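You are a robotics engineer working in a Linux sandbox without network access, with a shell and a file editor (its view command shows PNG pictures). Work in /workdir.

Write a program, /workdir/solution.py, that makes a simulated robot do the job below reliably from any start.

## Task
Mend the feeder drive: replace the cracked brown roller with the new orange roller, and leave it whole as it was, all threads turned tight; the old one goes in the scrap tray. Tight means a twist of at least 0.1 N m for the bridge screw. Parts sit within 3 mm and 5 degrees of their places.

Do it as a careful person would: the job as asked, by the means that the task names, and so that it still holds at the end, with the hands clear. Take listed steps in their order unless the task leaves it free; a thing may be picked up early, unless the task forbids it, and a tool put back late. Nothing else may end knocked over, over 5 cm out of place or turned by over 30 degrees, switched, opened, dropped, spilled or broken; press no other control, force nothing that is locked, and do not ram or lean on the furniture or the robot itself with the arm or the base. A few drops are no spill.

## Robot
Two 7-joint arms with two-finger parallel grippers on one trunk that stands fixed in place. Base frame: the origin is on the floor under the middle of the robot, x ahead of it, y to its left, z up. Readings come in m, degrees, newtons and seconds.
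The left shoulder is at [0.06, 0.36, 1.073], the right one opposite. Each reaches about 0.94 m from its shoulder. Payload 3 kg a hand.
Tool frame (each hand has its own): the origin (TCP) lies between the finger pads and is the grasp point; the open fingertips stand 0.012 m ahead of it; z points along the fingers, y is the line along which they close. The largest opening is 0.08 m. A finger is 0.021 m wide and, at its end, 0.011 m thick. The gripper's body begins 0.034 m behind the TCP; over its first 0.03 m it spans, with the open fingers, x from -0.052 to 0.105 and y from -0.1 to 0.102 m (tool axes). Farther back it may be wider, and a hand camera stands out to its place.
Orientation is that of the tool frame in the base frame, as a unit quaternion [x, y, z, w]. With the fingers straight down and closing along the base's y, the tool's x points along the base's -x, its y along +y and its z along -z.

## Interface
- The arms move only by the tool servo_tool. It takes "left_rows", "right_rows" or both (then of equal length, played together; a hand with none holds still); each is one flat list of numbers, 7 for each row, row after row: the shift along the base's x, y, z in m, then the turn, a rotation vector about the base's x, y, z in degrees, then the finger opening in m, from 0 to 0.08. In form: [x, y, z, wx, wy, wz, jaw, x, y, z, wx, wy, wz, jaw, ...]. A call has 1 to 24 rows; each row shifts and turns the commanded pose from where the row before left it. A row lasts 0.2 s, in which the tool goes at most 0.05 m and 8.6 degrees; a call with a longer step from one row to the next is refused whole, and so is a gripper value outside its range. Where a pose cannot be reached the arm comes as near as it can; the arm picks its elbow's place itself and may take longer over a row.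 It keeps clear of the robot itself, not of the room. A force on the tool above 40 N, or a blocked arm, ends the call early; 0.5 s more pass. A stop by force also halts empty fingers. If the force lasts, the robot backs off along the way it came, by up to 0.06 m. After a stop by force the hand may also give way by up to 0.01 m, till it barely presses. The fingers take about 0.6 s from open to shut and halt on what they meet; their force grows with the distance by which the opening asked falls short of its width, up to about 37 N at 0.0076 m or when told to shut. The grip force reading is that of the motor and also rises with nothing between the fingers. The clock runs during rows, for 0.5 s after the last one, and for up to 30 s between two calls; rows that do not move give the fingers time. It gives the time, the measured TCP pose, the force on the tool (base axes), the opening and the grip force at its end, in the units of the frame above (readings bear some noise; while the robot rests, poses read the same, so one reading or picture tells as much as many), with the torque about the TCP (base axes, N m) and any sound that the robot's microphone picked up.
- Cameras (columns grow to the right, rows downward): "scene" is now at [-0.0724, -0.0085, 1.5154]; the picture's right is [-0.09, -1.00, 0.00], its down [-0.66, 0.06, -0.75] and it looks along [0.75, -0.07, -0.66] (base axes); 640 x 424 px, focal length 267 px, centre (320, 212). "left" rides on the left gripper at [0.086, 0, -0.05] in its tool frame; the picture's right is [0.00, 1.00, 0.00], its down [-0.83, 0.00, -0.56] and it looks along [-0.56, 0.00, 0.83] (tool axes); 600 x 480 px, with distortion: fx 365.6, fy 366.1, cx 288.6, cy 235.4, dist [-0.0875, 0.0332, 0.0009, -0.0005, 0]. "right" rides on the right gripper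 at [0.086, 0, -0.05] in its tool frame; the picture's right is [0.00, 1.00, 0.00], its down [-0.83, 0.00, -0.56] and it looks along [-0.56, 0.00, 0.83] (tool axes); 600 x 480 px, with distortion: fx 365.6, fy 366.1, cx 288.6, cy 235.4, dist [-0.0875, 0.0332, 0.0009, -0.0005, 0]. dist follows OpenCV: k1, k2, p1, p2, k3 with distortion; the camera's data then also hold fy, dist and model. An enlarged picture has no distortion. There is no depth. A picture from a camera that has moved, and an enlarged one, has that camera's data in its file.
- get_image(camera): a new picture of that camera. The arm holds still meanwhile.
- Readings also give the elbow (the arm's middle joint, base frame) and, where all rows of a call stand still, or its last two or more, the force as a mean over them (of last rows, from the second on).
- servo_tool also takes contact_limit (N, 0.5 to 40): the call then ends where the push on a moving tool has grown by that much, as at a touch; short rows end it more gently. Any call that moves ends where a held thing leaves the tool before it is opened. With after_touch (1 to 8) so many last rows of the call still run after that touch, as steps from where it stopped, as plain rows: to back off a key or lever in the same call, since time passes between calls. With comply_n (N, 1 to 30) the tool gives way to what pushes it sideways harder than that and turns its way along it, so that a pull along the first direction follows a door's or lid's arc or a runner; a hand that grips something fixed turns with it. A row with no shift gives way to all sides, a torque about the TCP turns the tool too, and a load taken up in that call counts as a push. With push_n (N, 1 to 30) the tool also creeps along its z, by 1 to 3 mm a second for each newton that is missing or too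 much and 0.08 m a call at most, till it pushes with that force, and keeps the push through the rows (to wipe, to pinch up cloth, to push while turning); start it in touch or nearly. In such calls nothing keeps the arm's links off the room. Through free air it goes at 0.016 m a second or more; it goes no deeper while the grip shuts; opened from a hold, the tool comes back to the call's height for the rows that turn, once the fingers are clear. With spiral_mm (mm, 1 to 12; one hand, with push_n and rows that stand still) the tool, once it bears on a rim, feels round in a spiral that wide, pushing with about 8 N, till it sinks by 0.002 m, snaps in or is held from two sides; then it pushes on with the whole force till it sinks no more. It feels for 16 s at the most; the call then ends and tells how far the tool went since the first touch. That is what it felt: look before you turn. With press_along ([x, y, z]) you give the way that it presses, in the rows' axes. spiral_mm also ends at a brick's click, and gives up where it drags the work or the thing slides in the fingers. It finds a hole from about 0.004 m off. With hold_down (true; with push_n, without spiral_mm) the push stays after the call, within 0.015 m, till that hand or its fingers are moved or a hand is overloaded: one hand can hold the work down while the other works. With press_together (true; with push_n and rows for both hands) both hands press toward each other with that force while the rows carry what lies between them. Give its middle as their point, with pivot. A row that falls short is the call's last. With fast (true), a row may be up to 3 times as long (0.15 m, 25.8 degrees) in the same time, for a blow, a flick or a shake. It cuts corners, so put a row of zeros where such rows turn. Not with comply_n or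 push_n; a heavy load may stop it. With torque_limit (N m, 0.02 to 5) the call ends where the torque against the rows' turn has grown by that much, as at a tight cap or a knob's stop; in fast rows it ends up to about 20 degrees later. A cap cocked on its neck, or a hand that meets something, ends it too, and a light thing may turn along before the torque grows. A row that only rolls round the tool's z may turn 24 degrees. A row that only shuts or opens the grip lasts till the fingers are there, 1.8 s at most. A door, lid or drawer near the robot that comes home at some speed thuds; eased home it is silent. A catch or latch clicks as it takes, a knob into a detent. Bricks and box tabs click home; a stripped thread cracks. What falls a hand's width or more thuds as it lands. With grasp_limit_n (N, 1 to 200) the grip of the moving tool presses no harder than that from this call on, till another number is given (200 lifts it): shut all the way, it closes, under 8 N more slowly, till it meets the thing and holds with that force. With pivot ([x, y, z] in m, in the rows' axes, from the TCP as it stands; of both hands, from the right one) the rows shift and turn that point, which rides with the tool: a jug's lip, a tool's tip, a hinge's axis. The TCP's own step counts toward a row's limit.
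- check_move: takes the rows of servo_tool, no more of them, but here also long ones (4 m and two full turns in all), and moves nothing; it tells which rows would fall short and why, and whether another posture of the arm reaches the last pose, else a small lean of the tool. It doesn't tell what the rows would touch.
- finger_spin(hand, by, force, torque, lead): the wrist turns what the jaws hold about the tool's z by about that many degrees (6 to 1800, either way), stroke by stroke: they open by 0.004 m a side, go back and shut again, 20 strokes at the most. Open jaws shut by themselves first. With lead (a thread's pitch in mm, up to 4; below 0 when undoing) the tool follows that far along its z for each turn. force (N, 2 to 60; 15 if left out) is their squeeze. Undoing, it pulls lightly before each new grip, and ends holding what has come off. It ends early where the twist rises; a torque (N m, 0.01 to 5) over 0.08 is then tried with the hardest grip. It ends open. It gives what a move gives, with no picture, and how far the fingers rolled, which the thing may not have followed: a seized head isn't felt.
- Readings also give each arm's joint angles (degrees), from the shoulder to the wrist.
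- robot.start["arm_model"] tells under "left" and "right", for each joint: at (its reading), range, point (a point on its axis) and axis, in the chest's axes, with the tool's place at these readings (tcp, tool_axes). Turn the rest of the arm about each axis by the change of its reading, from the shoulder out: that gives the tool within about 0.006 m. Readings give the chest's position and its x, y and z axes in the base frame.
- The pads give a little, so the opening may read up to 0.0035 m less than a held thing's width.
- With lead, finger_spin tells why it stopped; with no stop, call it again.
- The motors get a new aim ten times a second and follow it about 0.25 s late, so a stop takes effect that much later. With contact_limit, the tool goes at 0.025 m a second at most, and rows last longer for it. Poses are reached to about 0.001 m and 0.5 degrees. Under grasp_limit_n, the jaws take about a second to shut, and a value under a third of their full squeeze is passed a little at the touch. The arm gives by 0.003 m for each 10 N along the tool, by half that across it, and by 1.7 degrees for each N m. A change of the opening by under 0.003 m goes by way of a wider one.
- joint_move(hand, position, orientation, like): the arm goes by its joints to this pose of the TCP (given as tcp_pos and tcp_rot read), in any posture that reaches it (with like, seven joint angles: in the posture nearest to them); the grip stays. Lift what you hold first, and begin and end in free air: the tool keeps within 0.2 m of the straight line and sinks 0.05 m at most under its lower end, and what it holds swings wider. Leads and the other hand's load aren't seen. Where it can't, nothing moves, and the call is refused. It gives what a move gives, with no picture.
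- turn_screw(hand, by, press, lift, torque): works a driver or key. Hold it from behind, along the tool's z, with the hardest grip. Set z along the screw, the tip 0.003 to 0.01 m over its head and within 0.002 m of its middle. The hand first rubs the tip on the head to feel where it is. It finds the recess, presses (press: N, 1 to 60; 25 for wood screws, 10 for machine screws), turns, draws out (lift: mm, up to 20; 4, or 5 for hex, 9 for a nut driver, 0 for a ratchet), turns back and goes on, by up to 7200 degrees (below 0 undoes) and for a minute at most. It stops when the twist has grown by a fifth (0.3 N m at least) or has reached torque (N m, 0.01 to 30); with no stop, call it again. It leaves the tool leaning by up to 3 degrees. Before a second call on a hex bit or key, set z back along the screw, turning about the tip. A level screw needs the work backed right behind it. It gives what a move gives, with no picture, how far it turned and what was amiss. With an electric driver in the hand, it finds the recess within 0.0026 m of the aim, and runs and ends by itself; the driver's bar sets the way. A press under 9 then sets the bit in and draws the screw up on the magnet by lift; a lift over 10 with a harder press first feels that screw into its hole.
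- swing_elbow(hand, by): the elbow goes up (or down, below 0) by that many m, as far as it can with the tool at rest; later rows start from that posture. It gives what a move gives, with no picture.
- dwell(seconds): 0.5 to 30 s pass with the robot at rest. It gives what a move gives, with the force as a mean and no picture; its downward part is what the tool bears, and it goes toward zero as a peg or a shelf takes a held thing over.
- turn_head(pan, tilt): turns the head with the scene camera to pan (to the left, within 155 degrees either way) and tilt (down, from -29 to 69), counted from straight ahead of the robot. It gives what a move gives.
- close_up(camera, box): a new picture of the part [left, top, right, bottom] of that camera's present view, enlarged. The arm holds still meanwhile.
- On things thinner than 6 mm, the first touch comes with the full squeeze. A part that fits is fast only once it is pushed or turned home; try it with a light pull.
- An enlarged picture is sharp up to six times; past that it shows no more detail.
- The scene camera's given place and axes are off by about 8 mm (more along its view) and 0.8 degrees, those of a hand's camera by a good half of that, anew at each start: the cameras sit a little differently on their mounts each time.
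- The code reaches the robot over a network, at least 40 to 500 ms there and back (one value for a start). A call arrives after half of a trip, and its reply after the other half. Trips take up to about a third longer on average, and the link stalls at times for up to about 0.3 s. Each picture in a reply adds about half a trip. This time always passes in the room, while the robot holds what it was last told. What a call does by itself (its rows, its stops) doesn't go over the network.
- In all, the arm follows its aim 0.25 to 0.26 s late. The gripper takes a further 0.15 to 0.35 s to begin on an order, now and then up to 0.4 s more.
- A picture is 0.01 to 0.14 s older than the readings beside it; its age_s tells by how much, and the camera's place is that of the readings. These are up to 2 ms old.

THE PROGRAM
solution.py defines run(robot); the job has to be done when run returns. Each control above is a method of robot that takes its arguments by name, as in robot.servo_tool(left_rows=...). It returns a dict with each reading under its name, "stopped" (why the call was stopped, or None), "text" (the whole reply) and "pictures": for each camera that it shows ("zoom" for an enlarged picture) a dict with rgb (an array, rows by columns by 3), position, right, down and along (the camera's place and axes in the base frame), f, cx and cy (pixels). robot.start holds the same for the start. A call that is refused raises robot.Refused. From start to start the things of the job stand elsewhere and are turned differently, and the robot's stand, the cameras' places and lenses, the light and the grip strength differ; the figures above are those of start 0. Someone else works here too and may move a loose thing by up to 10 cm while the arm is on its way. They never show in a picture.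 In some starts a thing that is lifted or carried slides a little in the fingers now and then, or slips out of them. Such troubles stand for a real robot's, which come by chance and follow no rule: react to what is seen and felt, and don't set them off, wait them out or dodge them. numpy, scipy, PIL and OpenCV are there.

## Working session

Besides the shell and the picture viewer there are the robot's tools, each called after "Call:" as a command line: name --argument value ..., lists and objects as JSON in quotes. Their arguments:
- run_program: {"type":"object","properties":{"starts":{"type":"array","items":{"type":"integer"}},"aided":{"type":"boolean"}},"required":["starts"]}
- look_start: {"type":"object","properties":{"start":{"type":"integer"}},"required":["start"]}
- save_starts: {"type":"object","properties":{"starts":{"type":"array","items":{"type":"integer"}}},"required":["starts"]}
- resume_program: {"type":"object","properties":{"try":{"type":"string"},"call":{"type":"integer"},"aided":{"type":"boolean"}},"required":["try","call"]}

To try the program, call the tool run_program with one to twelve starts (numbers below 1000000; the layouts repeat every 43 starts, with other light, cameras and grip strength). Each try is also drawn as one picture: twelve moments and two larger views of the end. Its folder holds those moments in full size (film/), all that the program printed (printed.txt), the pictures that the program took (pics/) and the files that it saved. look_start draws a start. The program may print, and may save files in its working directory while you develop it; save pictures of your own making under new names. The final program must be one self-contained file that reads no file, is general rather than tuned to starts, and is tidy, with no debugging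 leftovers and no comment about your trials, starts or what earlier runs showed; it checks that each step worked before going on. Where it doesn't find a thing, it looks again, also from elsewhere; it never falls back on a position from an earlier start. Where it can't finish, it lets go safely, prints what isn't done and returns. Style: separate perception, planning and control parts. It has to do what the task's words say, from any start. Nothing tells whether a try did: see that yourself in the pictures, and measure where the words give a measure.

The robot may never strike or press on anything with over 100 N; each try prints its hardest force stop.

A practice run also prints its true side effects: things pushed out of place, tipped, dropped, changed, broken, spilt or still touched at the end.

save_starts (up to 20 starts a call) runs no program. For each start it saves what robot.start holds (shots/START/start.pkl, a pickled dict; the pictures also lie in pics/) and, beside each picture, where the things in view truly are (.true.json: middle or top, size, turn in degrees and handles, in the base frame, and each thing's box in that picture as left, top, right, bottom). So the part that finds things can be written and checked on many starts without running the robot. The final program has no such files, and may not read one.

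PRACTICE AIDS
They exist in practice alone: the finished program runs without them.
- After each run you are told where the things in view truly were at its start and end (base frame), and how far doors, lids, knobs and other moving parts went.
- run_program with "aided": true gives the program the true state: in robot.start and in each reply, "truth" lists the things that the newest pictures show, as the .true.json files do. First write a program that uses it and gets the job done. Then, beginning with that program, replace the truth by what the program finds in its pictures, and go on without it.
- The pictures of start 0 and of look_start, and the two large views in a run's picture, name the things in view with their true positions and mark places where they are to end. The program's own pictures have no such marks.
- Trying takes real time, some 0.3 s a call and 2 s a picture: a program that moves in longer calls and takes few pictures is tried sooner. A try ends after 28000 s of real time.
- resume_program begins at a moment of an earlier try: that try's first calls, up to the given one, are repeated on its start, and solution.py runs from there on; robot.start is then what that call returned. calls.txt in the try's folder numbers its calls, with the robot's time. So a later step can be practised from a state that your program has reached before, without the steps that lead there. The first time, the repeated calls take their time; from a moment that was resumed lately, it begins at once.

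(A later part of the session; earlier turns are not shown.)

```bash
cd /workdir; cat src/1_geometry.py src/2_things.py
```

```text
"""Mend the feeder drive: swap its cracked roller for the new one.

The fingers undo and run in the two bridge screws, and the screwdriver tightens them. What comes off the drive
waits on the bench beside it. Lengths are in metres and angles in degrees; a pose is a 4 x 4 matrix.
"""
from dataclasses import dataclass
from functools import cached_property
from itertools import product

import cv2
import numpy as np
from numpy.linalg import inv, norm
from scipy.ndimage import distance_transform_edt, gaussian_filter1d, maximum_filter1d
from scipy.spatial import ConvexHull
from scipy.spatial.transform import Rotation


# ======================================================================================================================
# Geometry
# ======================================================================================================================

def pose(position=(0, 0, 0), rotation=np.eye(3)):
    matrix = np.eye(4)
    matrix[:3, :3], matrix[:3, 3] = rotation, position
    return matrix


def turn(axis, angle):
    return Rotation.from_euler(axis, angle, degrees=True).as_matrix()


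def flat(position, yaw=0):
    return pose(position, turn("z", yaw))


def twist(step):
    return pose(step[:3], Rotation.from_rotvec(step[3:], degrees=True).as_matrix())


def raised(frame, height):
    return pose((0, 0, height)) @ frame


def apply(frame, points):
    return np.asarray(points, float) @ frame[:3, :3].T + frame[:3, 3]


def heading(vector):
    return np.degrees(np.arctan2(vector[1], vector[0]))


def yaw_of(frame):
    return heading(frame[:, 0])


def tilt_of(frame):
    return np.degrees(np.arccos(np.clip(frame[2, 2], -1, 1)))


def pitch_of(tool):
    """How far a hand is tipped about the fingers' closing line."""
    return np.degrees(np.arctan2(tool[2, 0], -tool[2, 2]))


def lean_of(tool):
    """How far a hand is from pointing straight down."""
    return 180 - tilt_of(tool)


def is_flat(frame):
    return abs(frame[2, 2]) > 0.999


def levelled(frame):
    return flat(frame[:3, 3], yaw_of(frame))


def wrap(angle, middle=0, period=360):
    return (angle - middle + period / 2) % period + middle - period / 2


def align(source, target):
    """The smallest rotation that turns one direction into another."""
    return Rotation.align_vectors([target], [source])[0].as_matrix()


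def grid(xs, ys, zs):
    return np.array([(x, y, z) for x in np.ravel(xs) for y in np.ravel(ys) for z in np.ravel(zs)], float)


def rectangle(xs, ys, z):
    return grid(xs, ys, z)[[0, 2, 3, 1]]


def circle(radius, centre=(0, 0, 0), count=32):
    angles = np.linspace(0, 2 * np.pi, count, endpoint=False)
    return radius * np.c_[np.cos(angles), np.sin(angles), np.zeros(count)] + centre


def cylinder(radius, bottom, top):
    return np.vstack([circle(radius, (0, 0, bottom)), circle(radius, (0, 0, top))])


# ======================================================================================================================
# The things: a thing's frame lies in the middle of its underside
# ======================================================================================================================

BENCH = 0.74
AREA = ((0.45, 1.1), (-0.62, 0.52))
BITE = 0.0065  # from the grasp point to where the pads bear


@dataclass(eq=False)
class Thing:
    name: str
    top: np.ndarray  # points that cover it from above
    colour: str = ""


@dataclass
class Piece:
    """A convex piece of a part."""
    corners: np.ndarray
    colour: str
    marks: list = ()  # polygons that show on its top or on its underside, each with its colour


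@dataclass(eq=False, kw_only=True)
class Part(Thing):
    """A thing that can be picked up from wherever it lies."""
    pieces: list  # from the bottom up
    grip: float  # height of the grasp point over its underside
    width: tuple  # the least and the most that the opening may be while it is held
    jaw: float  # the opening that fits round it on its seat
    rests: list  # the tilts, about its y and x axes, in which it may come to rest
    steady: float  # the tilt from which it surely drops back upright
    wobble: float = 8  # how far it may be tilted from the nearest of its rests
    poise: float = 0.08  # how much it counts for a pose that it lies flat
    slides: tuple = (0,)  # how far along its y axis it may be gripped from its middle
    seat: np.ndarray = None  # its pose on the drive
    mouth: float = 0.055  # height over the bench at which it meets its pin or hole

    @property
    def height(self):
        return self.top[0, 2]

    @property
    def radius(self):
        return self.top[:, :2].max(axis=0).min()

    @property
    def oblong(self):
        return self.top[:, :2].max() > 2 * self.radius

    @cached_property
    def corners(self):
        return np.vstack([piece.corners for piece in self.pieces])

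    @property
    def waist(self):
        """The point that belongs between the pads, however it lies."""
        return np.array([0, 0, self.grip - BITE])

    def lowest(self, frame):
        return apply(frame, self.corners)[:, 2].min()


def slab(length, width, height):
    return grid(np.arange(-length / 2, length / 2 + 1e-6, 0.002), np.arange(-width / 2, width / 2 + 1e-6, 0.002), height)


def disc(radius, height):
    points = slab(2 * radius, 2 * radius, height)
    return points[norm(points[:, :2], axis=1) <= radius]


PLATE_TOP, GUIDE_TOP, PIN_TOP, BRIDGE_TOP, HEAD_TOP = 0.016, 0.03, 0.055, 0.051, 0.056
ROLLER_PIN, POSTS = 0.0225, (0.07, -0.07)
STROKE, LEAD = 244, 0.0007  # what the fingers turn a screw by in one grip, and how far that moves it
THREAD = 1200  # what a screw takes at the least before its head comes down on the bridge
TWIST = 0.27  # N m that a screw is tightened to
HOLDER_TOP, DRIVER_GRIP, CAP_MIDDLE, DRIVER_TOP = 0.07, 0.183, 0.196, 0.209

BLOCK = Thing("black block", slab(0.02, 0.044, 0.038) - (0.096, 0, 0))
DRIVE = Thing("feeder drive", np.vstack([
    slab(0.22, 0.11, PLATE_TOP), BLOCK.top, slab(0.012, 0.024, GUIDE_TOP) + (0, 0.04, 0),
    disc(0.023, 0.04) - (ROLLER_PIN, 0, 0), *(disc(0.009, 0.047) + (u, 0, 0) for u in POSTS),
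    *(disc(0.004, PIN_TOP) + (u, 0, 0) for u in (ROLLER_PIN, -ROLLER_PIN))]))
TRAY = Thing("scrap tray", slab(0.13, 0.1, 0.03), "red")
HOLDER = Thing("holder", disc(0.04, HOLDER_TOP))
DRIVER = Thing("screwdriver", np.vstack([HOLDER.top, disc(0.018, DRIVER_TOP)]), "yellow")


def ring(name, colour, radius, height, core, **fields):
    marks = [(circle(core, (0, 0, z), 20), "any") for z in (0, height)]
    return Part(name, disc(radius, height), colour, rests=[(0, tilt) for tilt in (0, 20, 45, 70, 90)], steady=45,
                pieces=[Piece(cylinder(radius - 0.0002, 0.0003, height - 0.0003), colour, marks)], **fields)


BRIDGE = Part("bridge", np.vstack([slab(0.016, 0.022, 0.019), slab(0.164, 0.024, 0.004)]), "black",
              pieces=[Piece(grid((-0.082, 0.082), (-0.012, 0.012), (0, 0.004)), "any",
                            [(rectangle((-0.082, 0.082), (-0.012, 0.012), 0.004), "any")] +
                            [(circle(0.004, (x, 0, z), 20), "dark") for x in (*POSTS, ROLLER_PIN, -ROLLER_PIN) for z in (0, 0.004)]),
                      Piece(grid((-0.0076, 0.0076), (-0.011, 0.011), (0.004, 0.0192)), "dark")],
              seat=flat((0, 0, 0.047)), grip=0.0228, width=(0.0123, 0.0183), jaw=0.03,
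              rests=[(0, 0), (8, 0), (17, 0), (0, 25), (0, 90), (8, 90), (-8, 90), (0, 180), (11, 180)], steady=60)
SPACER = ring("spacer", "yellow", 0.01, 0.009, 0.0043, seat=flat((ROLLER_PIN, 0, 0.037)), grip=0.0135, width=(0.0156, 0.0216), jaw=0.032)
OLD_ROLLER, NEW_ROLLER = (
    ring(name, colour, 0.018, 0.018, 0.009, seat=flat((ROLLER_PIN, 0, 0.019), 65), grip=0.017, width=(0.031, 0.039), jaw=0.046)
    for name, colour in (("cracked roller", "brown"), ("new roller", "orange")))
SCREWS = [Part("screw", disc(0.006, 0.0124),
               pieces=[Piece(np.vstack([circle(0.002), cylinder(0.00285, 0.001, 0.0084)]), "any", [(circle(0.002, count=12), "any")]),
                       Piece(np.vstack([cylinder(0.00535, 0.0084, 0.0113), circle(0.0043, (0, 0, 0.0124))]), "any",
                             [(circle(0.00535, (0, 0, 0.0084)), "any"), (circle(0.0043, (0, 0, 0.0124)), "any")])],
               seat=flat((u, 0, 0.047)), grip=0.0168, width=(0.0065, 0.0135), jaw=0.019, mouth=BRIDGE_TOP,
               rests=[(0, tilt) for tilt in (0, 71, 180)], steady=8, wobble=1, poise=0) for u in POSTS]


def barrel(colour, *sections):
    """A round piece of the lying screwdriver, from pairs of a distance toward its tip and a radius."""
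    return Piece(apply(DRIVER_AXIS, np.vstack([circle(radius, (0, 0, along), 16) for along, radius in sections])), colour)


DRIVER_AXIS = pose((0, 0, 0.016), turn("x", -93.5))
FALLEN_TIP = apply(DRIVER_AXIS, (0, 0, 0.164))
FALLEN = Part("fallen screwdriver", np.vstack([slab(0.032, 0.104, 0.032) + (0, 0.005, 0), slab(0.004, 0.108, 0.014) + (0, 0.11, 0)]),
              "black", pieces=[barrel("yellow", (-0.031, 0.016), (-0.04, 0.0135), (-0.046, 0.005)),
                               barrel("any", (0.057, 0.0027), (0.163, 0.0027)),
                               barrel("yellow", (0.033, 0.013), (0.053, 0.0135), (0.057, 0.01)),
                               barrel("dark", (0.032, 0.013), (0.012, 0.016), (-0.031, 0.016))],
              grip=0.017, width=(0.002, 0.036), jaw=0.04, slides=(0, 0.02, -0.02, 0.04, 0.08, 0.11),
              rests=[(0, tilt) for tilt in (0, -8, -16, 10, 25)], steady=60, poise=0.2)
```

```bash
cd /workdir; cat src/3_perception.py
```

```text
# ======================================================================================================================
# Perception
# ======================================================================================================================

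class View:
    """A picture with the model of the camera that took it."""

    def __init__(self, picture, frame=None):
        axes = Rotation.from_matrix(np.column_stack([picture[key] for key in ("right", "down", "along")]))
        self.frame = pose(picture["position"], axes.as_matrix()) if frame is None else frame
        self.image = picture["rgb"].astype(np.float32)
        self.size = np.array(self.image.shape[1::-1])
        self.focal = np.array([picture["f"], picture.get("fy", picture["f"])])
        self.centre = np.array([picture["cx"], picture["cy"]])
        self.distortion = np.array(picture.get("dist", np.zeros(5)), float)
        self.clear = np.ones(self.image.shape[:2], np.uint8)

    def mask_fingers(self, tool, gap):
        for side in (1, -1):
            pad = grid((-0.0105, 0.0105), (0, 0.011), (0.012, -0.008))
            shank = np.vstack([grid((-0.0105, 0.0105), (0.004, 0.015), -0.004), grid((-0.012, 0.012), (0.006, 0.032), -0.045)])
            for body in (pad, shank):
                pixels = self.project(apply(tool, (body + (0, gap / 2, 0)) * (1, side, 1)))
                cv2.fillConvexPoly(self.clear, cv2.convexHull(pixels.astype(np.int32)), 0)

    def project(self, points):
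        local = apply(inv(self.frame), points)
        x, y = np.moveaxis(local[..., :2] / np.maximum(local[..., 2:], 0.01), -1, 0)
        k1, k2, p1, p2, k3 = self.distortion
        r2 = np.minimum(x * x + y * y, 4)
        gain = 1 + r2 * (k1 + r2 * (k2 + r2 * k3))
        bent = [x * gain + 2 * p1 * x * y + p2 * (r2 + 2 * x * x), y * gain + 2 * p2 * x * y + p1 * (r2 + 2 * y * y)]
        return np.stack(bent, -1) * self.focal + self.centre

    def ray(self, pixel):
        bent = (np.asarray(pixel, float) - self.centre) / self.focal
        straight = cv2.undistortPoints(bent.reshape(1, 1, 2), np.eye(3), self.distortion).ravel()
        return self.frame[:3, :3] @ np.r_[straight, 1]

    def meet(self, pixel, z):
        """The point that a pixel shows at a height."""
        ray = self.ray(pixel)
        return self.frame[:3, 3] + ray * (z - self.frame[2, 3]) / ray[2]

    def sees(self, points, border=8):
        pixels = self.project(points)
        inside = np.all((pixels > border) & (pixels < self.size - border), axis=-1)
        column, row = np.clip(pixels, 0, self.size - 1).astype(int).T
        return inside & (self.clear[row, column] > 0)

    def sample(self, pixels, image=None, blend=cv2.INTER_CUBIC):
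        pixels = np.clip(pixels - 0.5, -9, 9999).astype(np.float32, copy=False)
        return cv2.remap(self.image if image is None else image, pixels, None, blend)

    @cached_property
    def features(self):
        """Maps of brightness, of edge strength and of each colour, free of the camera's colour cast."""
        smooth = cv2.GaussianBlur(self.image, (0, 0), 0.8)
        greys = smooth[np.ptp(smooth, axis=2) < 0.3 * smooth.max(axis=2)]
        tint = np.median(greys[greys.sum(axis=1) >= np.median(greys.sum(axis=1))], axis=0)
        red, green, blue = np.moveaxis(smooth / tint, 2, 0)
        total = red + green + blue + 0.1
        redness, yellowness, light = (red - green) / total, (green - blue) / total, np.log(total / 3.1)
        strength, hue = np.hypot(redness, yellowness), np.degrees(np.arctan2(yellowness, redness))
        maps = {"light": light, "redness": redness,
                "edge": np.minimum(np.hypot(*np.gradient(light)), 0.06) / 0.06,
                "black": np.clip(-light, 0, 1) * np.clip(cv2.blur(redness - yellowness, (5, 5)) / 0.06, 0.15, 1) * (cv2.dilate(redness, np.ones((5, 5))) < 0.13),
                "red": (strength > 0.17) & (hue > -25) & (hue < 12),
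                "orange": (strength > 0.26) & (hue > 13) & (hue < 47),
                "yellow": (strength > 0.13) & (hue > 48) & (hue < 95),
                "brown": (strength > 0.08) & (strength < 0.28) & (hue > -10) & (hue < 40) & (light < -0.3)}
        return {name: values.astype(np.float32) * self.clear for name, values in maps.items()}


# ---- Coarse search. A clue says that a feature is higher at some points of a thing than at others, and by how much.

def line(start, end, count=9):
    return np.linspace(start, end, count)


def clues_for(thing):
    if thing is DRIVE:
        beside = line((-0.08, -0.031, PLATE_TOP), (0.085, -0.03, PLATE_TOP))
        rim = np.vstack([line((-0.1, -0.051, PLATE_TOP), (0.1, -0.051, PLATE_TOP), 3), beside,
                         line((0.1, -0.04, PLATE_TOP), (0.1, 0.04, PLATE_TOP), 5)])
        surround = np.vstack([line((-0.1, -0.075, 0), (0.1, -0.075, 0)), line((0.13, -0.04, 0), (0.13, 0.04, 0), 5)])
        white = line((-0.074, -0.044, PLATE_TOP), (-0.006, -0.044, PLATE_TOP))
        red = line((0.041, -0.043, PLATE_TOP), (0.079, -0.043, PLATE_TOP))
        return [("light", white, beside, 0.6), ("light", surround, rim, 0.6), ("redness", red, beside[5:], 0.17),
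                ("redness", red, line((0.041, -0.064, PLATE_TOP), (0.079, -0.064, PLATE_TOP)), 0.17)]
    if thing is TRAY:
        return [("red", grid(np.linspace(-0.058, 0.058, 7), np.linspace(-0.043, 0.043, 5), 0.02),
                 np.vstack([grid((-0.08, 0.08), np.linspace(-0.04, 0.04, 5), 0.02),
                            grid(np.linspace(-0.05, 0.05, 5), (-0.065, 0.065), 0.02)]), 0.9)]
    if thing is DRIVER:
        return [("yellow", circle(0.009, (0, 0, 0.195), 8), circle(0.035, (0, 0, 0.195), 8), 0.9),
                ("light", circle(0.035, (0, 0, 0.15), 8), circle(0.005, (0, 0, 0.15), 8), 0.8)]
    middle = (0, 0, 0.75 * thing.height)
    if thing is BRIDGE:
        return [("black", circle(0.003, middle, 6), circle(0.02, middle, 12), 0.5)]
    if thing is FALLEN:
        handle, shaft = line((0, -0.02, 0.024), (0, 0.02, 0.024)), line((0, 0.075, 0.01), (0, 0.12, 0.01))
        return [("yellow", circle(0.006, (0, 0.044, 0.024), 8), circle(0.027, (0, 0.044, 0.024), 12), 0.8),
                ("black", handle, np.vstack([handle + (x, 0, 0) for x in (-0.028, 0.028)]), 0.35),
                ("edge", shaft, np.vstack([shaft + (x, 0, 0) for x in (-0.016, 0.016)]), 0.6)]
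    return [(thing.colour, circle(0.6 * thing.radius, middle, 12), circle(1.9 * thing.radius, middle, 12), 0.9)]


def search(view, clues, area, yaws=(0,), step=0.003, doubted=()):
    """The level pose within an area that meets the clues best, and how well: about 1 where the thing is.

    Places that are doubted come later.
    """
    margin = int(max(norm(points[:, :2], axis=1).max() for clue in clues for points in clue[1:3]) / step) + 1
    xs, ys = (np.arange(low - margin * step, high + margin * step, step) for low, high in area)
    distance = norm(view.frame[:3, 3] - (xs.mean(), ys.mean(), BENCH))
    cell, layers = np.ones([int(step * view.focal[0] / distance / 2) * 2 + 1] * 2, np.uint8), {}

    def mean_at(feature, points, yaw):
        key = feature, points[0, 2]
        if key not in layers:
            pixels = view.project(grid(xs, ys, BENCH + key[1])).reshape(len(xs), len(ys), 2)
            image = cv2.dilate(view.features[feature], cell) if feature == "edge" else view.features[feature]
            layers[key] = cv2.GaussianBlur(view.sample(pixels, cv2.blur(image, cell.shape)), (0, 0), 0.6)
        cells = np.rint(points @ turn("z", yaw).T / step).astype(int) + margin
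        rows, columns = weight.shape
        return sum(layers[key][i:i + rows, j:j + columns] for i, j, _ in cells) / len(cells)

    weight = np.ones((len(xs) - 2 * margin, len(ys) - 2 * margin))
    for x, y in doubted:
        weight[np.hypot(xs[margin:-margin, None] - x, ys[margin:-margin] - y) < 0.015] *= 0.6
    results = []
    for yaw in yaws:
        met = [np.clip((mean_at(feature, high, yaw) - mean_at(feature, low, yaw)) / full, 0, 1.5)
               for feature, high, low, full in clues]
        score = cv2.GaussianBlur(np.prod(met, axis=0) ** (1 / len(met)), (0, 0), 0.6)
        i, j = np.unravel_index((score * weight).argmax(), score.shape)
        results.append((score[i, j] * weight[i, j], flat((xs[i + margin], ys[j + margin], BENCH), yaw), score[i, j]))
    return max(results, key=lambda result: result[0])[1:]


def around(frame, span):
    return [(value - span, value + span) for value in frame[:2, 3]]


def spot(view, thing, area=AREA, doubted=()):
    """Where a thing stands, to a few millimetres of what the camera tells, or None."""
    yaws = {DRIVE: range(-180, 180, 4), FALLEN: range(-180, 180, 4), TRAY: range(-180, 0, 10)}.get(thing, (0,))
    found, score = search(view, clues_for(thing), area, yaws, 0.002 if isinstance(thing, Part) else 0.003, doubted)
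    return found if score > (0.35 if isinstance(thing, Part) else 0.5) else None


# ---- Fine fit. An edge is a row: a point, the direction there, and the colour by which the inner side stands out.

TINTS = {"light": np.full(3, 1 / 3), "dark": np.full(3, -1 / 3), "any": np.zeros(3),
         "red": np.array([1, -0.5, -0.5]), "brown": np.array([1, -0.5, -0.5]),
         "orange": np.array([1, -0.2, -0.8]), "yellow": np.array([0.5, 0.5, -1])}


def segments(starts, ends, tint, spacing):
    """Evenly spaced edges along straight lines."""
    steps = ends - starts
    counts = np.maximum(1, np.rint(norm(steps, axis=1) / spacing)).astype(int)
    shares = np.concatenate([(np.arange(count) + 0.5) / count for count in counts])[:, None]
    starts, steps = np.repeat(starts, counts, axis=0), np.repeat(steps, counts, axis=0)
    return np.c_[starts + shares * steps, steps / norm(steps, axis=1, keepdims=True), np.tile(TINTS[tint], (len(steps), 1))]


def loop(corners, tint, spacing=0.004):
    """The edges of a polygon that runs counter-clockwise."""
    return segments(corners, np.roll(corners, -1, axis=0), tint, spacing)


def spacing_in(view, frame):
    return 4 * norm(frame[:3, 3] - view.frame[:3, 3]) / view.focal[0]


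def outline(view, frame, points, tint):
    """The silhouette of a convex body."""
    return loop(points[ConvexHull(view.project(apply(frame, points))).vertices[::-1]], tint, spacing_in(view, frame))


def averted(view, frame, edges, margin=0):
    """For the edges of a top face: whether the wall below is turned away from the camera."""
    camera = apply(inv(frame), view.frame[:3, 3])
    return np.sum((camera - edges[:, :3]) * np.cross(edges[:, 3:6], (0, 0, 1)), axis=1) < margin


def drive_edges(view, frame, closed):
    plate = loop(rectangle((-0.11, 0.11), (-0.055, 0.055), 0.0145), "dark", 0.011)
    edges = [loop(rectangle((-0.08, 0), (-0.0494, -0.0382), PLATE_TOP), "light"),
             loop(rectangle((0.035, 0.085), (-0.0498, -0.0358), PLATE_TOP), "red"), plate[averted(view, frame, plate)]]
    if closed:
        bridge = loop(rectangle((-0.082, 0.082), (-0.012, 0.012), BRIDGE_TOP), "light", 0.006)
        edges.append(bridge[averted(view, frame, bridge, 0.04)])
    else:
        edges += [loop(circle(0.0025, (u, 0, 0.047), 10), "dark") for u in POSTS]
    return np.vstack(edges)


def part_edges(view, frame, pieces):
    """The outlines of a part's pieces and the marks on their faces, as far as they show."""
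    camera_z = apply(inv(frame), view.frame[:3, 3])[2]
    edges, nearer = [], []
    for piece in pieces[::-1] if camera_z > 0 else pieces:
        marks = [loop(mark, tint, spacing_in(view, frame)) for mark, tint in piece.marks
                 if (camera_z > mark[0, 2]) == (mark[0, 2] > piece.corners[:, 2].mean())]
        shown = np.vstack([outline(view, frame, piece.corners, piece.colour), *marks])
        for hull in nearer:
            shown = shown[np.any(view.project(apply(frame, shown[:, :3])) @ hull[:, :2].T + hull[:, 2] > 2, axis=1)]
        edges.append(shown)
        nearer.append(ConvexHull(view.project(apply(frame, piece.corners))).equations)
    edges = np.vstack(edges)
    return edges[np.sort(np.unique(view.project(apply(frame, edges[:, :3])) // 4, axis=0, return_index=True)[1])]


def pad_edges(gap):
    """The outer edges of the two finger pads, in the tool's frame."""
    lines = np.array([((86, 27, 108.4), (86, 77, 108.4)), ((86, 94, 95), (87, 94, -35)),
                      ((73, 80, -48), (-67, 80, -48)), ((-81, 67, -48), (-81, 33, -48))]) * 1e-4 + (0, gap / 2, 0)
    lines = np.vstack([lines[:, ::-1], lines * (1, -1, 1)])
    return segments(lines[:, 0], lines[:, 1], "dark", 0.0013)


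def crosswise(directions):
    return directions[:, ::-1] * (-1, 1)


def in_picture(view, frame, edges):
    """The edges' pixels and their outward normals."""
    pixels = view.project(apply(frame, edges[:, :3]))
    along = view.project(apply(frame, edges[:, :3] + 1e-4 * edges[:, 3:6])) - pixels
    return pixels, crosswise(along) / norm(along, axis=1, keepdims=True)


def strength(steps):
    return np.abs(steps) @ TINTS["light"].astype(np.float32)


def contrast(steps, edges):
    tints = edges[:, 6:].astype(np.float32)
    return np.where(tints.any(axis=1), sum(steps[..., i] * tints[:, i] for i in range(3)), strength(steps))


def best_shift(view, frame, edges, freedom):
    """The shift, along the first two free axes and in units of their freedom, that meets the most edges, and their mean step."""
    pixels, normals = in_picture(view, frame, edges)
    axes = np.flatnonzero(freedom[:3] > 0.001)[:2]
    flows = np.array([in_picture(view, frame @ pose(np.eye(3)[axis] * freedom[axis]), edges)[0] - pixels for axis in axes])
    ranges = [np.linspace(-1, 1, 2 * int(min(30, norm(flow, axis=1).mean() / 1.5)) + 3) for flow in flows]
    shifts = np.stack(np.meshgrid(*ranges), -1).reshape(-1, len(axes))
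    pixels = np.float32(pixels + np.tensordot(shifts, flows, 1))
    across, along = (view.sample(pixels - way, blend=cv2.INTER_LINEAR) - view.sample(pixels + way, blend=cv2.INTER_LINEAR)
                     for way in np.float32([normals, crosswise(normals)]) * 1.5)
    steps = np.clip(contrast(across, edges) - 2 * strength(along), 0, 10).mean(axis=1)
    return shifts[steps.argmax()] @ np.eye(6)[axes], steps.max()


def trace(view, frame, edges, reach):
    """For each edge the strongest step within reach across it: its pixel, the normal, and whether there is one."""
    pixels, normals = in_picture(view, frame, edges)
    offsets = np.arange(-reach - 2, reach + 2.01, 0.5)
    across = pixels + normals * offsets[:, None, None]
    profile = sum(view.sample(across + side * crosswise(normals)) for side in (-1, 0, 1)) / 3
    steps = contrast(-2 * gaussian_filter1d(profile, 1.2, axis=0, order=1), edges)
    peak = steps[4:-4].argmax(axis=0) + 4
    before, top, after = (steps[peak + side, np.arange(len(edges))] for side in (-1, 0, 1))
    offset = offsets[peak] + 0.5 * np.clip(0.5 * (before - after) / np.minimum(before - 2 * top + after, -1e-6), -1, 1)
    return pixels + normals * offset[:, None], normals, (top > 3) & (peak > 4) & (peak < len(offsets) - 5)


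def fit(view, guess, edges, freedom):
    """Fits edges to a picture. Returns the pose and the share of the edges that lie on a step in the picture.

    freedom is how far the guess may be off, along and about its own three axes.
    """
    edges = edges[view.sees(apply(guess, edges[:, :3]))]
    if len(edges) < 20:
        return guess, 0
    freedom = np.array(freedom)
    change = best_shift(view, guess, edges, freedom)[0]
    for reach in (8, 5, 3, 2, 2):
        pixels, normals, found = trace(view, guess @ twist(change * freedom), edges, reach)
        scale = max(0.25, reach / 6 - 0.2)

        def distances(values):
            offsets = view.project(apply(guess @ twist(values * freedom), edges[:, :3])) - pixels
            return np.sum(offsets * normals, axis=1)[found]

        apart, step = distances(change), np.zeros(6)
        slopes = np.column_stack([distances(change + unit / 100) - apart for unit in np.eye(6)]) * 100
        for _ in range(12):
            weighted = slopes.T / (scale ** 2 + (apart + slopes @ step) ** 2)
            step = -np.linalg.solve(weighted @ slopes + np.eye(6), weighted @ apart + change)
        change = change + step
    return guess @ twist(change * freedom), np.sum(np.abs(distances(change)) < 0.8) / len(edges)


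def best_fit(view, guesses, edges, freedom, least):
    """The best fit from several guesses, or None if too small a share of its edges is met."""
    best = None
    for guess in guesses:
        found, share = fit(view, guess, edges, freedom)
        if share > least:
            best, least = found, share
        if share > 0.75:
            break
    return best


def fit_drive(view, guess, closed, tilt=0.1):
    guesses = [guess @ flat((0, 0, 0), yaw) for yaw in (0, 1.5, -1.5, 3, -3)]
    return best_fit(view, guesses, drive_edges(view, guess, closed), (0.012, 0.012, 0.01, tilt, tilt, 2.5), 0.45)


def anchored_edges(view, pieces, anchor, local):
    """A part's edges in the frame of an anchor, in which it has a local pose."""
    edges = part_edges(view, anchor @ local, pieces)
    return np.c_[apply(local, edges[:, :3]), edges[:, 3:6] @ local[:3, :3].T, edges[:, 6:]]


def fit_part(view, pieces, anchor, local, freedom):
    """Fits a part that is free to shift along and to turn about the axes of an anchor."""
    for _ in range(2):
        anchor, share = fit(view, anchor, anchored_edges(view, pieces, anchor, local), freedom)
    return anchor @ local, share


def fit_resting(view, part, guess, span):
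    """Fits a part that rests about as guessed, within a span. One that rests firmly keeps its tilt and its height."""
    anchor, tilt = pose(apply(guess, part.waist)), part.wobble
    local = inv(anchor) @ guess
    if is_flat(guess):
        local, tilt = pose(rotation=align(guess[:3, 2], (0, 0, np.sign(guess[2, 2])))) @ local, 1e-3
    found, share = fit_part(view, part.pieces, anchor, local, (span, span, 0.003, tilt, tilt, 3 if part.oblong else 8))
    ray, rise = apply(found, part.waist) - view.frame[:3, 3], part.lowest(guess) - part.lowest(found)
    return pose(ray * rise / ray[2]) @ found if tilt <= 1 else found, share - 20 * abs(rise)


def supports(part, point):
    """The heights at which a part may rest with its middle at a point of the drive's frame."""
    inside = min(0.11 - abs(point[0]), 0.055 - abs(point[1]))
    rules = [(0, inside < 0.012 or part.oblong), (PLATE_TOP, inside > -0.012), (0.037, inside > 0), (BRIDGE_TOP, inside > 0.02),
             (GUIDE_TOP, part.oblong and inside > -0.012 and point[1] > 0)]
    if part.seat is not None:
        rules.append((part.seat[2, 3], norm(point[:2] - part.seat[:2, 3]) < 0.01))
    return [height for height, holds in rules if holds]


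def colour_spot(part, place):
    """The point at which a part shows its colour. The bridge does so on whichever face of its knob is up."""
    corners = apply(place, part.corners if part in SCREWS else part.pieces[-1].corners)
    return np.r_[corners.mean(axis=0)[:2], corners[:, 2].max() if part is BRIDGE else corners[:, 2].mean()]


def colour_met(view, part, place):
    """From 0 to 1, how far the picture has a part's colour where it should."""
    if not part.colour or (part is BRIDGE and place[2, 2] < -0.9):
        return 0.28
    pixels = view.project(circle(0.004 if part is BRIDGE else 0.6 * part.radius, colour_spot(part, place), 12))
    return np.clip(view.sample(pixels[None], view.features[part.colour]).mean(), 0, 1)


def bearings(view, point):
    """The yaws in which long straight edges pass a point, the plainest first."""
    yaws, scores, strip = np.arange(0, 180), [], grid(np.linspace(-0.075, 0.075, 40), np.arange(-0.025, 0.025, 0.0005), 0)
    for yaw in yaws:
        points = apply(flat(point, yaw), strip)
        colours = view.sample(view.project(points).reshape(40, -1, 2), blend=cv2.INTER_LINEAR)
        steps = np.minimum(strength(colours[:, 2:] - colours[:, :-2]), 12) * view.sees(points).reshape(40, -1)[:, 1:-1]
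        profile = steps.mean(axis=0)
        scores.append(np.sort(profile)[-6:].mean() - np.median(profile))
    scores = np.array(scores)
    peaks = yaws[scores == maximum_filter1d(scores, 7, mode="wrap")]
    return sorted(peaks, key=lambda yaw: -scores[yaw])[:2]


def lengthwise(view, part, point, tilt, bearings):
    """The yaws at which a tilted oblong part would show along one of some bearings."""
    yaws, axis = np.arange(0, 360.5, 0.5), tilt[:, np.argmax(np.ptp(part.corners, axis=0))]
    axes = Rotation.from_euler("z", yaws[:, None], degrees=True).apply(axis)
    planes = [np.cross(point - view.frame[:3, 3], turn("z", bearing)[:, 0]) for bearing in bearings]
    return yaws[np.nonzero(np.diff(np.sign(planes @ axes.T)))[1]]


def postures(view, part, point, drive):
    """The ways in which a part that shows at a point may rest, the likeliest first."""
    freedom = np.array([0.8, 0.8, 0, 0, 0, 0]) * part.radius
    lines, likely = bearings(view, point) if part.oblong else None, []
    for level, (pitch, roll) in product((0, PLATE_TOP, 0.019, GUIDE_TOP, 0.037, 0.047, BRIDGE_TOP), part.rests):
        guesses, tilt = [], turn("xy", (roll, pitch))
        for yaw in lengthwise(view, part, point, tilt, lines) if part.oblong else range(0, 360, 12 if roll % 180 else 360):
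            local = pose(rotation=turn("z", yaw) @ tilt)
            local = pose(-colour_spot(part, local)) @ local
            anchor = pose(view.meet(view.project(point), BENCH + level - part.lowest(local)))
            if level in supports(part, (inv(drive) @ anchor)[:3, 3]):
                edges = anchored_edges(view, part.pieces, anchor, local)
                shift, step = best_shift(view, anchor, edges[::len(edges) // 100 + 1], freedom)
                guess = anchor @ twist(shift * freedom) @ local
                guesses.append((step * (0.4 + colour_met(view, part, guess)), guess))
        likely += sorted(guesses, key=lambda guess: -guess[0])[:2 if part.oblong else 4]
    return [guess for _, guess in sorted(likely, key=lambda guess: -guess[0])]


def locate(view, part, point, drive, witness=None):
    """The pose of a part that shows at a point, or None. A second view, from elsewhere, may bear witness to it."""
    best, best_score = None, 0.57
    for guess in postures(view, part, point, drive)[:40]:
        found, share = fit_resting(view, part, guess, part.radius / 3)
        if witness is not None and share > 0.25 and witness.sees(found[None, :3, 3])[0]:
            share = (share + fit(witness, found, part_edges(witness, found, part.pieces), (0.0015,) * 3 + (1,) * 3)[1]) / 2
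        score = share + part.poise * is_flat(found) + 0.4 * colour_met(view, part, found)
        if score > best_score:
            best, best_score = found, score
    return best


def lookalikes(view, part, middle, span):
    """The points round one at which the outline of a small part shows, in any of its rests, the plainest first."""
    down, right = np.gradient(cv2.GaussianBlur(view.image.mean(axis=2), (0, 0), 0.8))
    across = [np.abs(right * np.cos(angle) + down * np.sin(angle)) for angle in np.linspace(0, np.pi, 12, False, dtype=np.float32)]
    steps = [cv2.dilate(np.clip(across[i] - 2 * across[i - 6], 0, 4) * view.clear, np.ones((3, 3))) for i in range(12)]
    steps = np.pad([step - cv2.blur(step, (15, 15)) for step in steps], ((0, 0), (250, 250), (250, 250)))
    cells = middle + grid(*[np.arange(-span, span + 0.001, 0.03)] * 2, 0)
    poses = [pose(rotation=turn("xyz", (roll, pitch, yaw))) for pitch, roll in part.rests for yaw in range(0, 360, 30 if roll % 180 else 360)]
    matches, points = [], []
    for cell, local in product(cells[view.sees(cells, -30)], poses):
        frame = pose(cell - colour_spot(part, local)) @ local
        reach = min(100, int(0.02 * view.focal[0] / norm(cell - view.frame[:3, 3])))
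        pixels, normals = in_picture(view, frame, part_edges(view, frame, part.pieces))
        ways = np.rint(np.arctan2(normals[:, 1], normals[:, 0]) * 12 / np.pi).astype(int) % 12
        score = np.mean([steps[way, row:row + 2 * reach, column:column + 2 * reach]
                         for way, (column, row) in zip(ways, (pixels + 250 - reach).astype(int))], axis=0)
        pixel = view.project(cell) + np.unravel_index(score.argmax(), score.shape)[::-1] - reach
        matches.append((score.max(), view.meet(pixel, cell[2])))
    for _, point in sorted(matches, key=lambda match: -match[0]):
        if all(norm(point - other) > 0.008 for other in points):
            points.append(point)
    return points


def agree(part, first, second):
    """Whether two poses of a part are alike, as far as its looks tell."""
    axes = np.abs(np.sum(first[:3, :3] * second[:3, :3], axis=0))
    apart = norm(apply(first, part.waist) - apply(second, part.waist))
    return apart < 0.005 and axes[2] > 0.96 and (axes[0] > 0.996 or not part.oblong)


def confirm(view, part, place):
    """A part's pose if it is plainly where it's thought to be, else None."""
    found, share = fit_resting(view, part, place, 0.006)
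    return found if share > 0.42 and agree(part, found, place) else None


def fit_held(view, part, tool, held):
    """A held part's pose in the tool's frame: as before, unless it has plainly slid or tipped. None if it doesn't show."""
    pieces, tilt = (part.pieces[1:], 1e-3) if part is BRIDGE else (part.pieces, 5)
    found, share = fit_part(view, pieces, tool, held, (1e-5, 3e-4, 0.008, 1e-3, tilt, 1e-3))
    found = inv(tool) @ found
    if share < 0.25:
        return None
    return found if abs(found[2, 3] - held[2, 3]) > 0.003 or lean_of(found) > 8 else held


def find_cap(view, near):
    """Where the standing screwdriver is, by the middle of its yellow cap, or None."""
    guess = spot(view, DRIVER, around(near, 0.04))
    if guess is None:
        return None
    cap, camera = apply(guess, (0, 0, CAP_MIDDLE)), view.frame[:3, 3]
    _, labels, stats, middles = cv2.connectedComponentsWithStats(np.uint8(view.features["yellow"]))
    column, row = np.int32(np.clip(view.project(cap), 0, view.size - 1))
    label = labels[row, column]
    across = np.sqrt(stats[label, cv2.CC_STAT_AREA]) * apply(inv(view.frame), cap)[2] / view.focal[0]
    ray = view.ray(middles[label] + 0.5)
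    return flat(camera + ray * (cap[2] - camera[2]) / ray[2] - (0, 0, CAP_MIDDLE)) if 0.018 < across < 0.04 else None


def tip_pixel(view, guess):
    """The pixel of the held screwdriver's dark tip, which shows over bare bench at the top of its shaft, or None."""
    millimetre = 0.001 * view.focal[0] / apply(inv(view.frame), guess)[2]
    light = view.features["light"]
    blurred, apart = cv2.blur(light, (int(3 * millimetre),) * 2), int(6 * millimetre)
    beside = np.min([np.roll(blurred, shift, axis) for shift, axis in ((apart, 1), (-apart, 1), (apart, 0))], axis=0)
    darker = (beside - blurred)[apart:-apart, apart:-apart]
    row, column = np.unravel_index(darker.argmax(), darker.shape)
    tip = light[row:row + 2 * apart, column:column + 2 * apart] < blurred[row + apart, column + apart] + darker.max() / 2
    top = np.argmax(tip.sum(axis=1) > 2.5 * millimetre)
    columns = np.nonzero(tip[top + int(1.5 * millimetre):top + int(4 * millimetre)])[1]
    if darker.max() < 0.3 or not columns.size:
        return None
    return np.array([column + columns.mean() + 0.5, row + top - 0.2 * millimetre])


def fit_pads(view, tool, gap):
    """The tool's pose as the camera sees it, or None."""
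    guesses = [pose(view.frame[:3, 2] * depth) @ tool for depth in sorted(np.arange(-0.03, 0.031, 0.003), key=abs)]
    return best_fit(view, guesses, pad_edges(gap), (0.012, 0.012, 0.005, 1e-3, 1e-3, 0.6), 0.7)


def find_drive(view, guess, closed, tilt=0.1):
    found = fit_drive(view, guess, closed, tilt)
    if found is None:
        guess = spot(view, DRIVE, around(guess, 0.13))
        found = None if guess is None else fit_drive(view, guess, closed, tilt)
    return found


def holds_roller(view, tray):
    """Whether a roller's bright bush shows in the tray."""
    top = (0, 0, 0.004 + OLD_ROLLER.height)
    return search(view, [("light", circle(0.0065, top, 8), circle(0.014, top, 12), 0.6)], around(tray, 0.035))[1] > 0.45


# ---- The rest of the bench

CELL, NO_BENCH, LOW, TALL = 0.005, 0.001, 0.025, 0.27
CELLS = np.stack(np.meshgrid(*(np.arange(low, high, CELL) for low, high in AREA), [BENCH], indexing="ij"), -1)[:, :, 0]


def silhouettes(view, places):
    mask = np.zeros_like(view.clear)
    for thing, frame in places.items():
        body = apply(frame, np.vstack([thing.top, thing.top * (1, 1, 0)]))
        cv2.fillConvexPoly(mask, cv2.convexHull(view.project(body).astype(np.int32)), 1)
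    return mask


def clutter(view, places):
    """For each cell the height of whatever stands there, apart from the things at these places."""
    known = cv2.dilate(silhouettes(view, places), np.ones((13, 13), np.uint8))
    smooth = cv2.morphologyEx(np.uint8(view.features["edge"] < 0.5), cv2.MORPH_OPEN, np.ones((3, 3), np.uint8))
    labels = cv2.connectedComponents(smooth, connectivity=4)[1]
    beside = cv2.dilate(known, np.ones((15, 15), np.uint8)) > known
    bench = labels == np.bincount(labels[beside & (labels > 0)]).argmax()
    bench &= np.abs(view.features["light"] - np.median(view.features["light"][bench])) < 0.35
    bench = cv2.morphologyEx(bench | known, cv2.MORPH_CLOSE, np.ones((5, 5), np.uint8))
    bare = view.sample(view.project(CELLS), bench.astype(np.float32)) > 0.5
    standing = np.uint8(np.maximum.accumulate(bare, axis=0) & ~bare)
    standing = cv2.morphologyEx(standing, cv2.MORPH_OPEN, np.ones((3, 3), np.uint8))
    tall = cv2.morphologyEx(standing, cv2.MORPH_OPEN, cv2.getStructuringElement(cv2.MORPH_ELLIPSE, (17, 17)))
    return np.select([tall > 0, standing > 0, ~bare], [TALL, LOW, NO_BENCH], 0)
```

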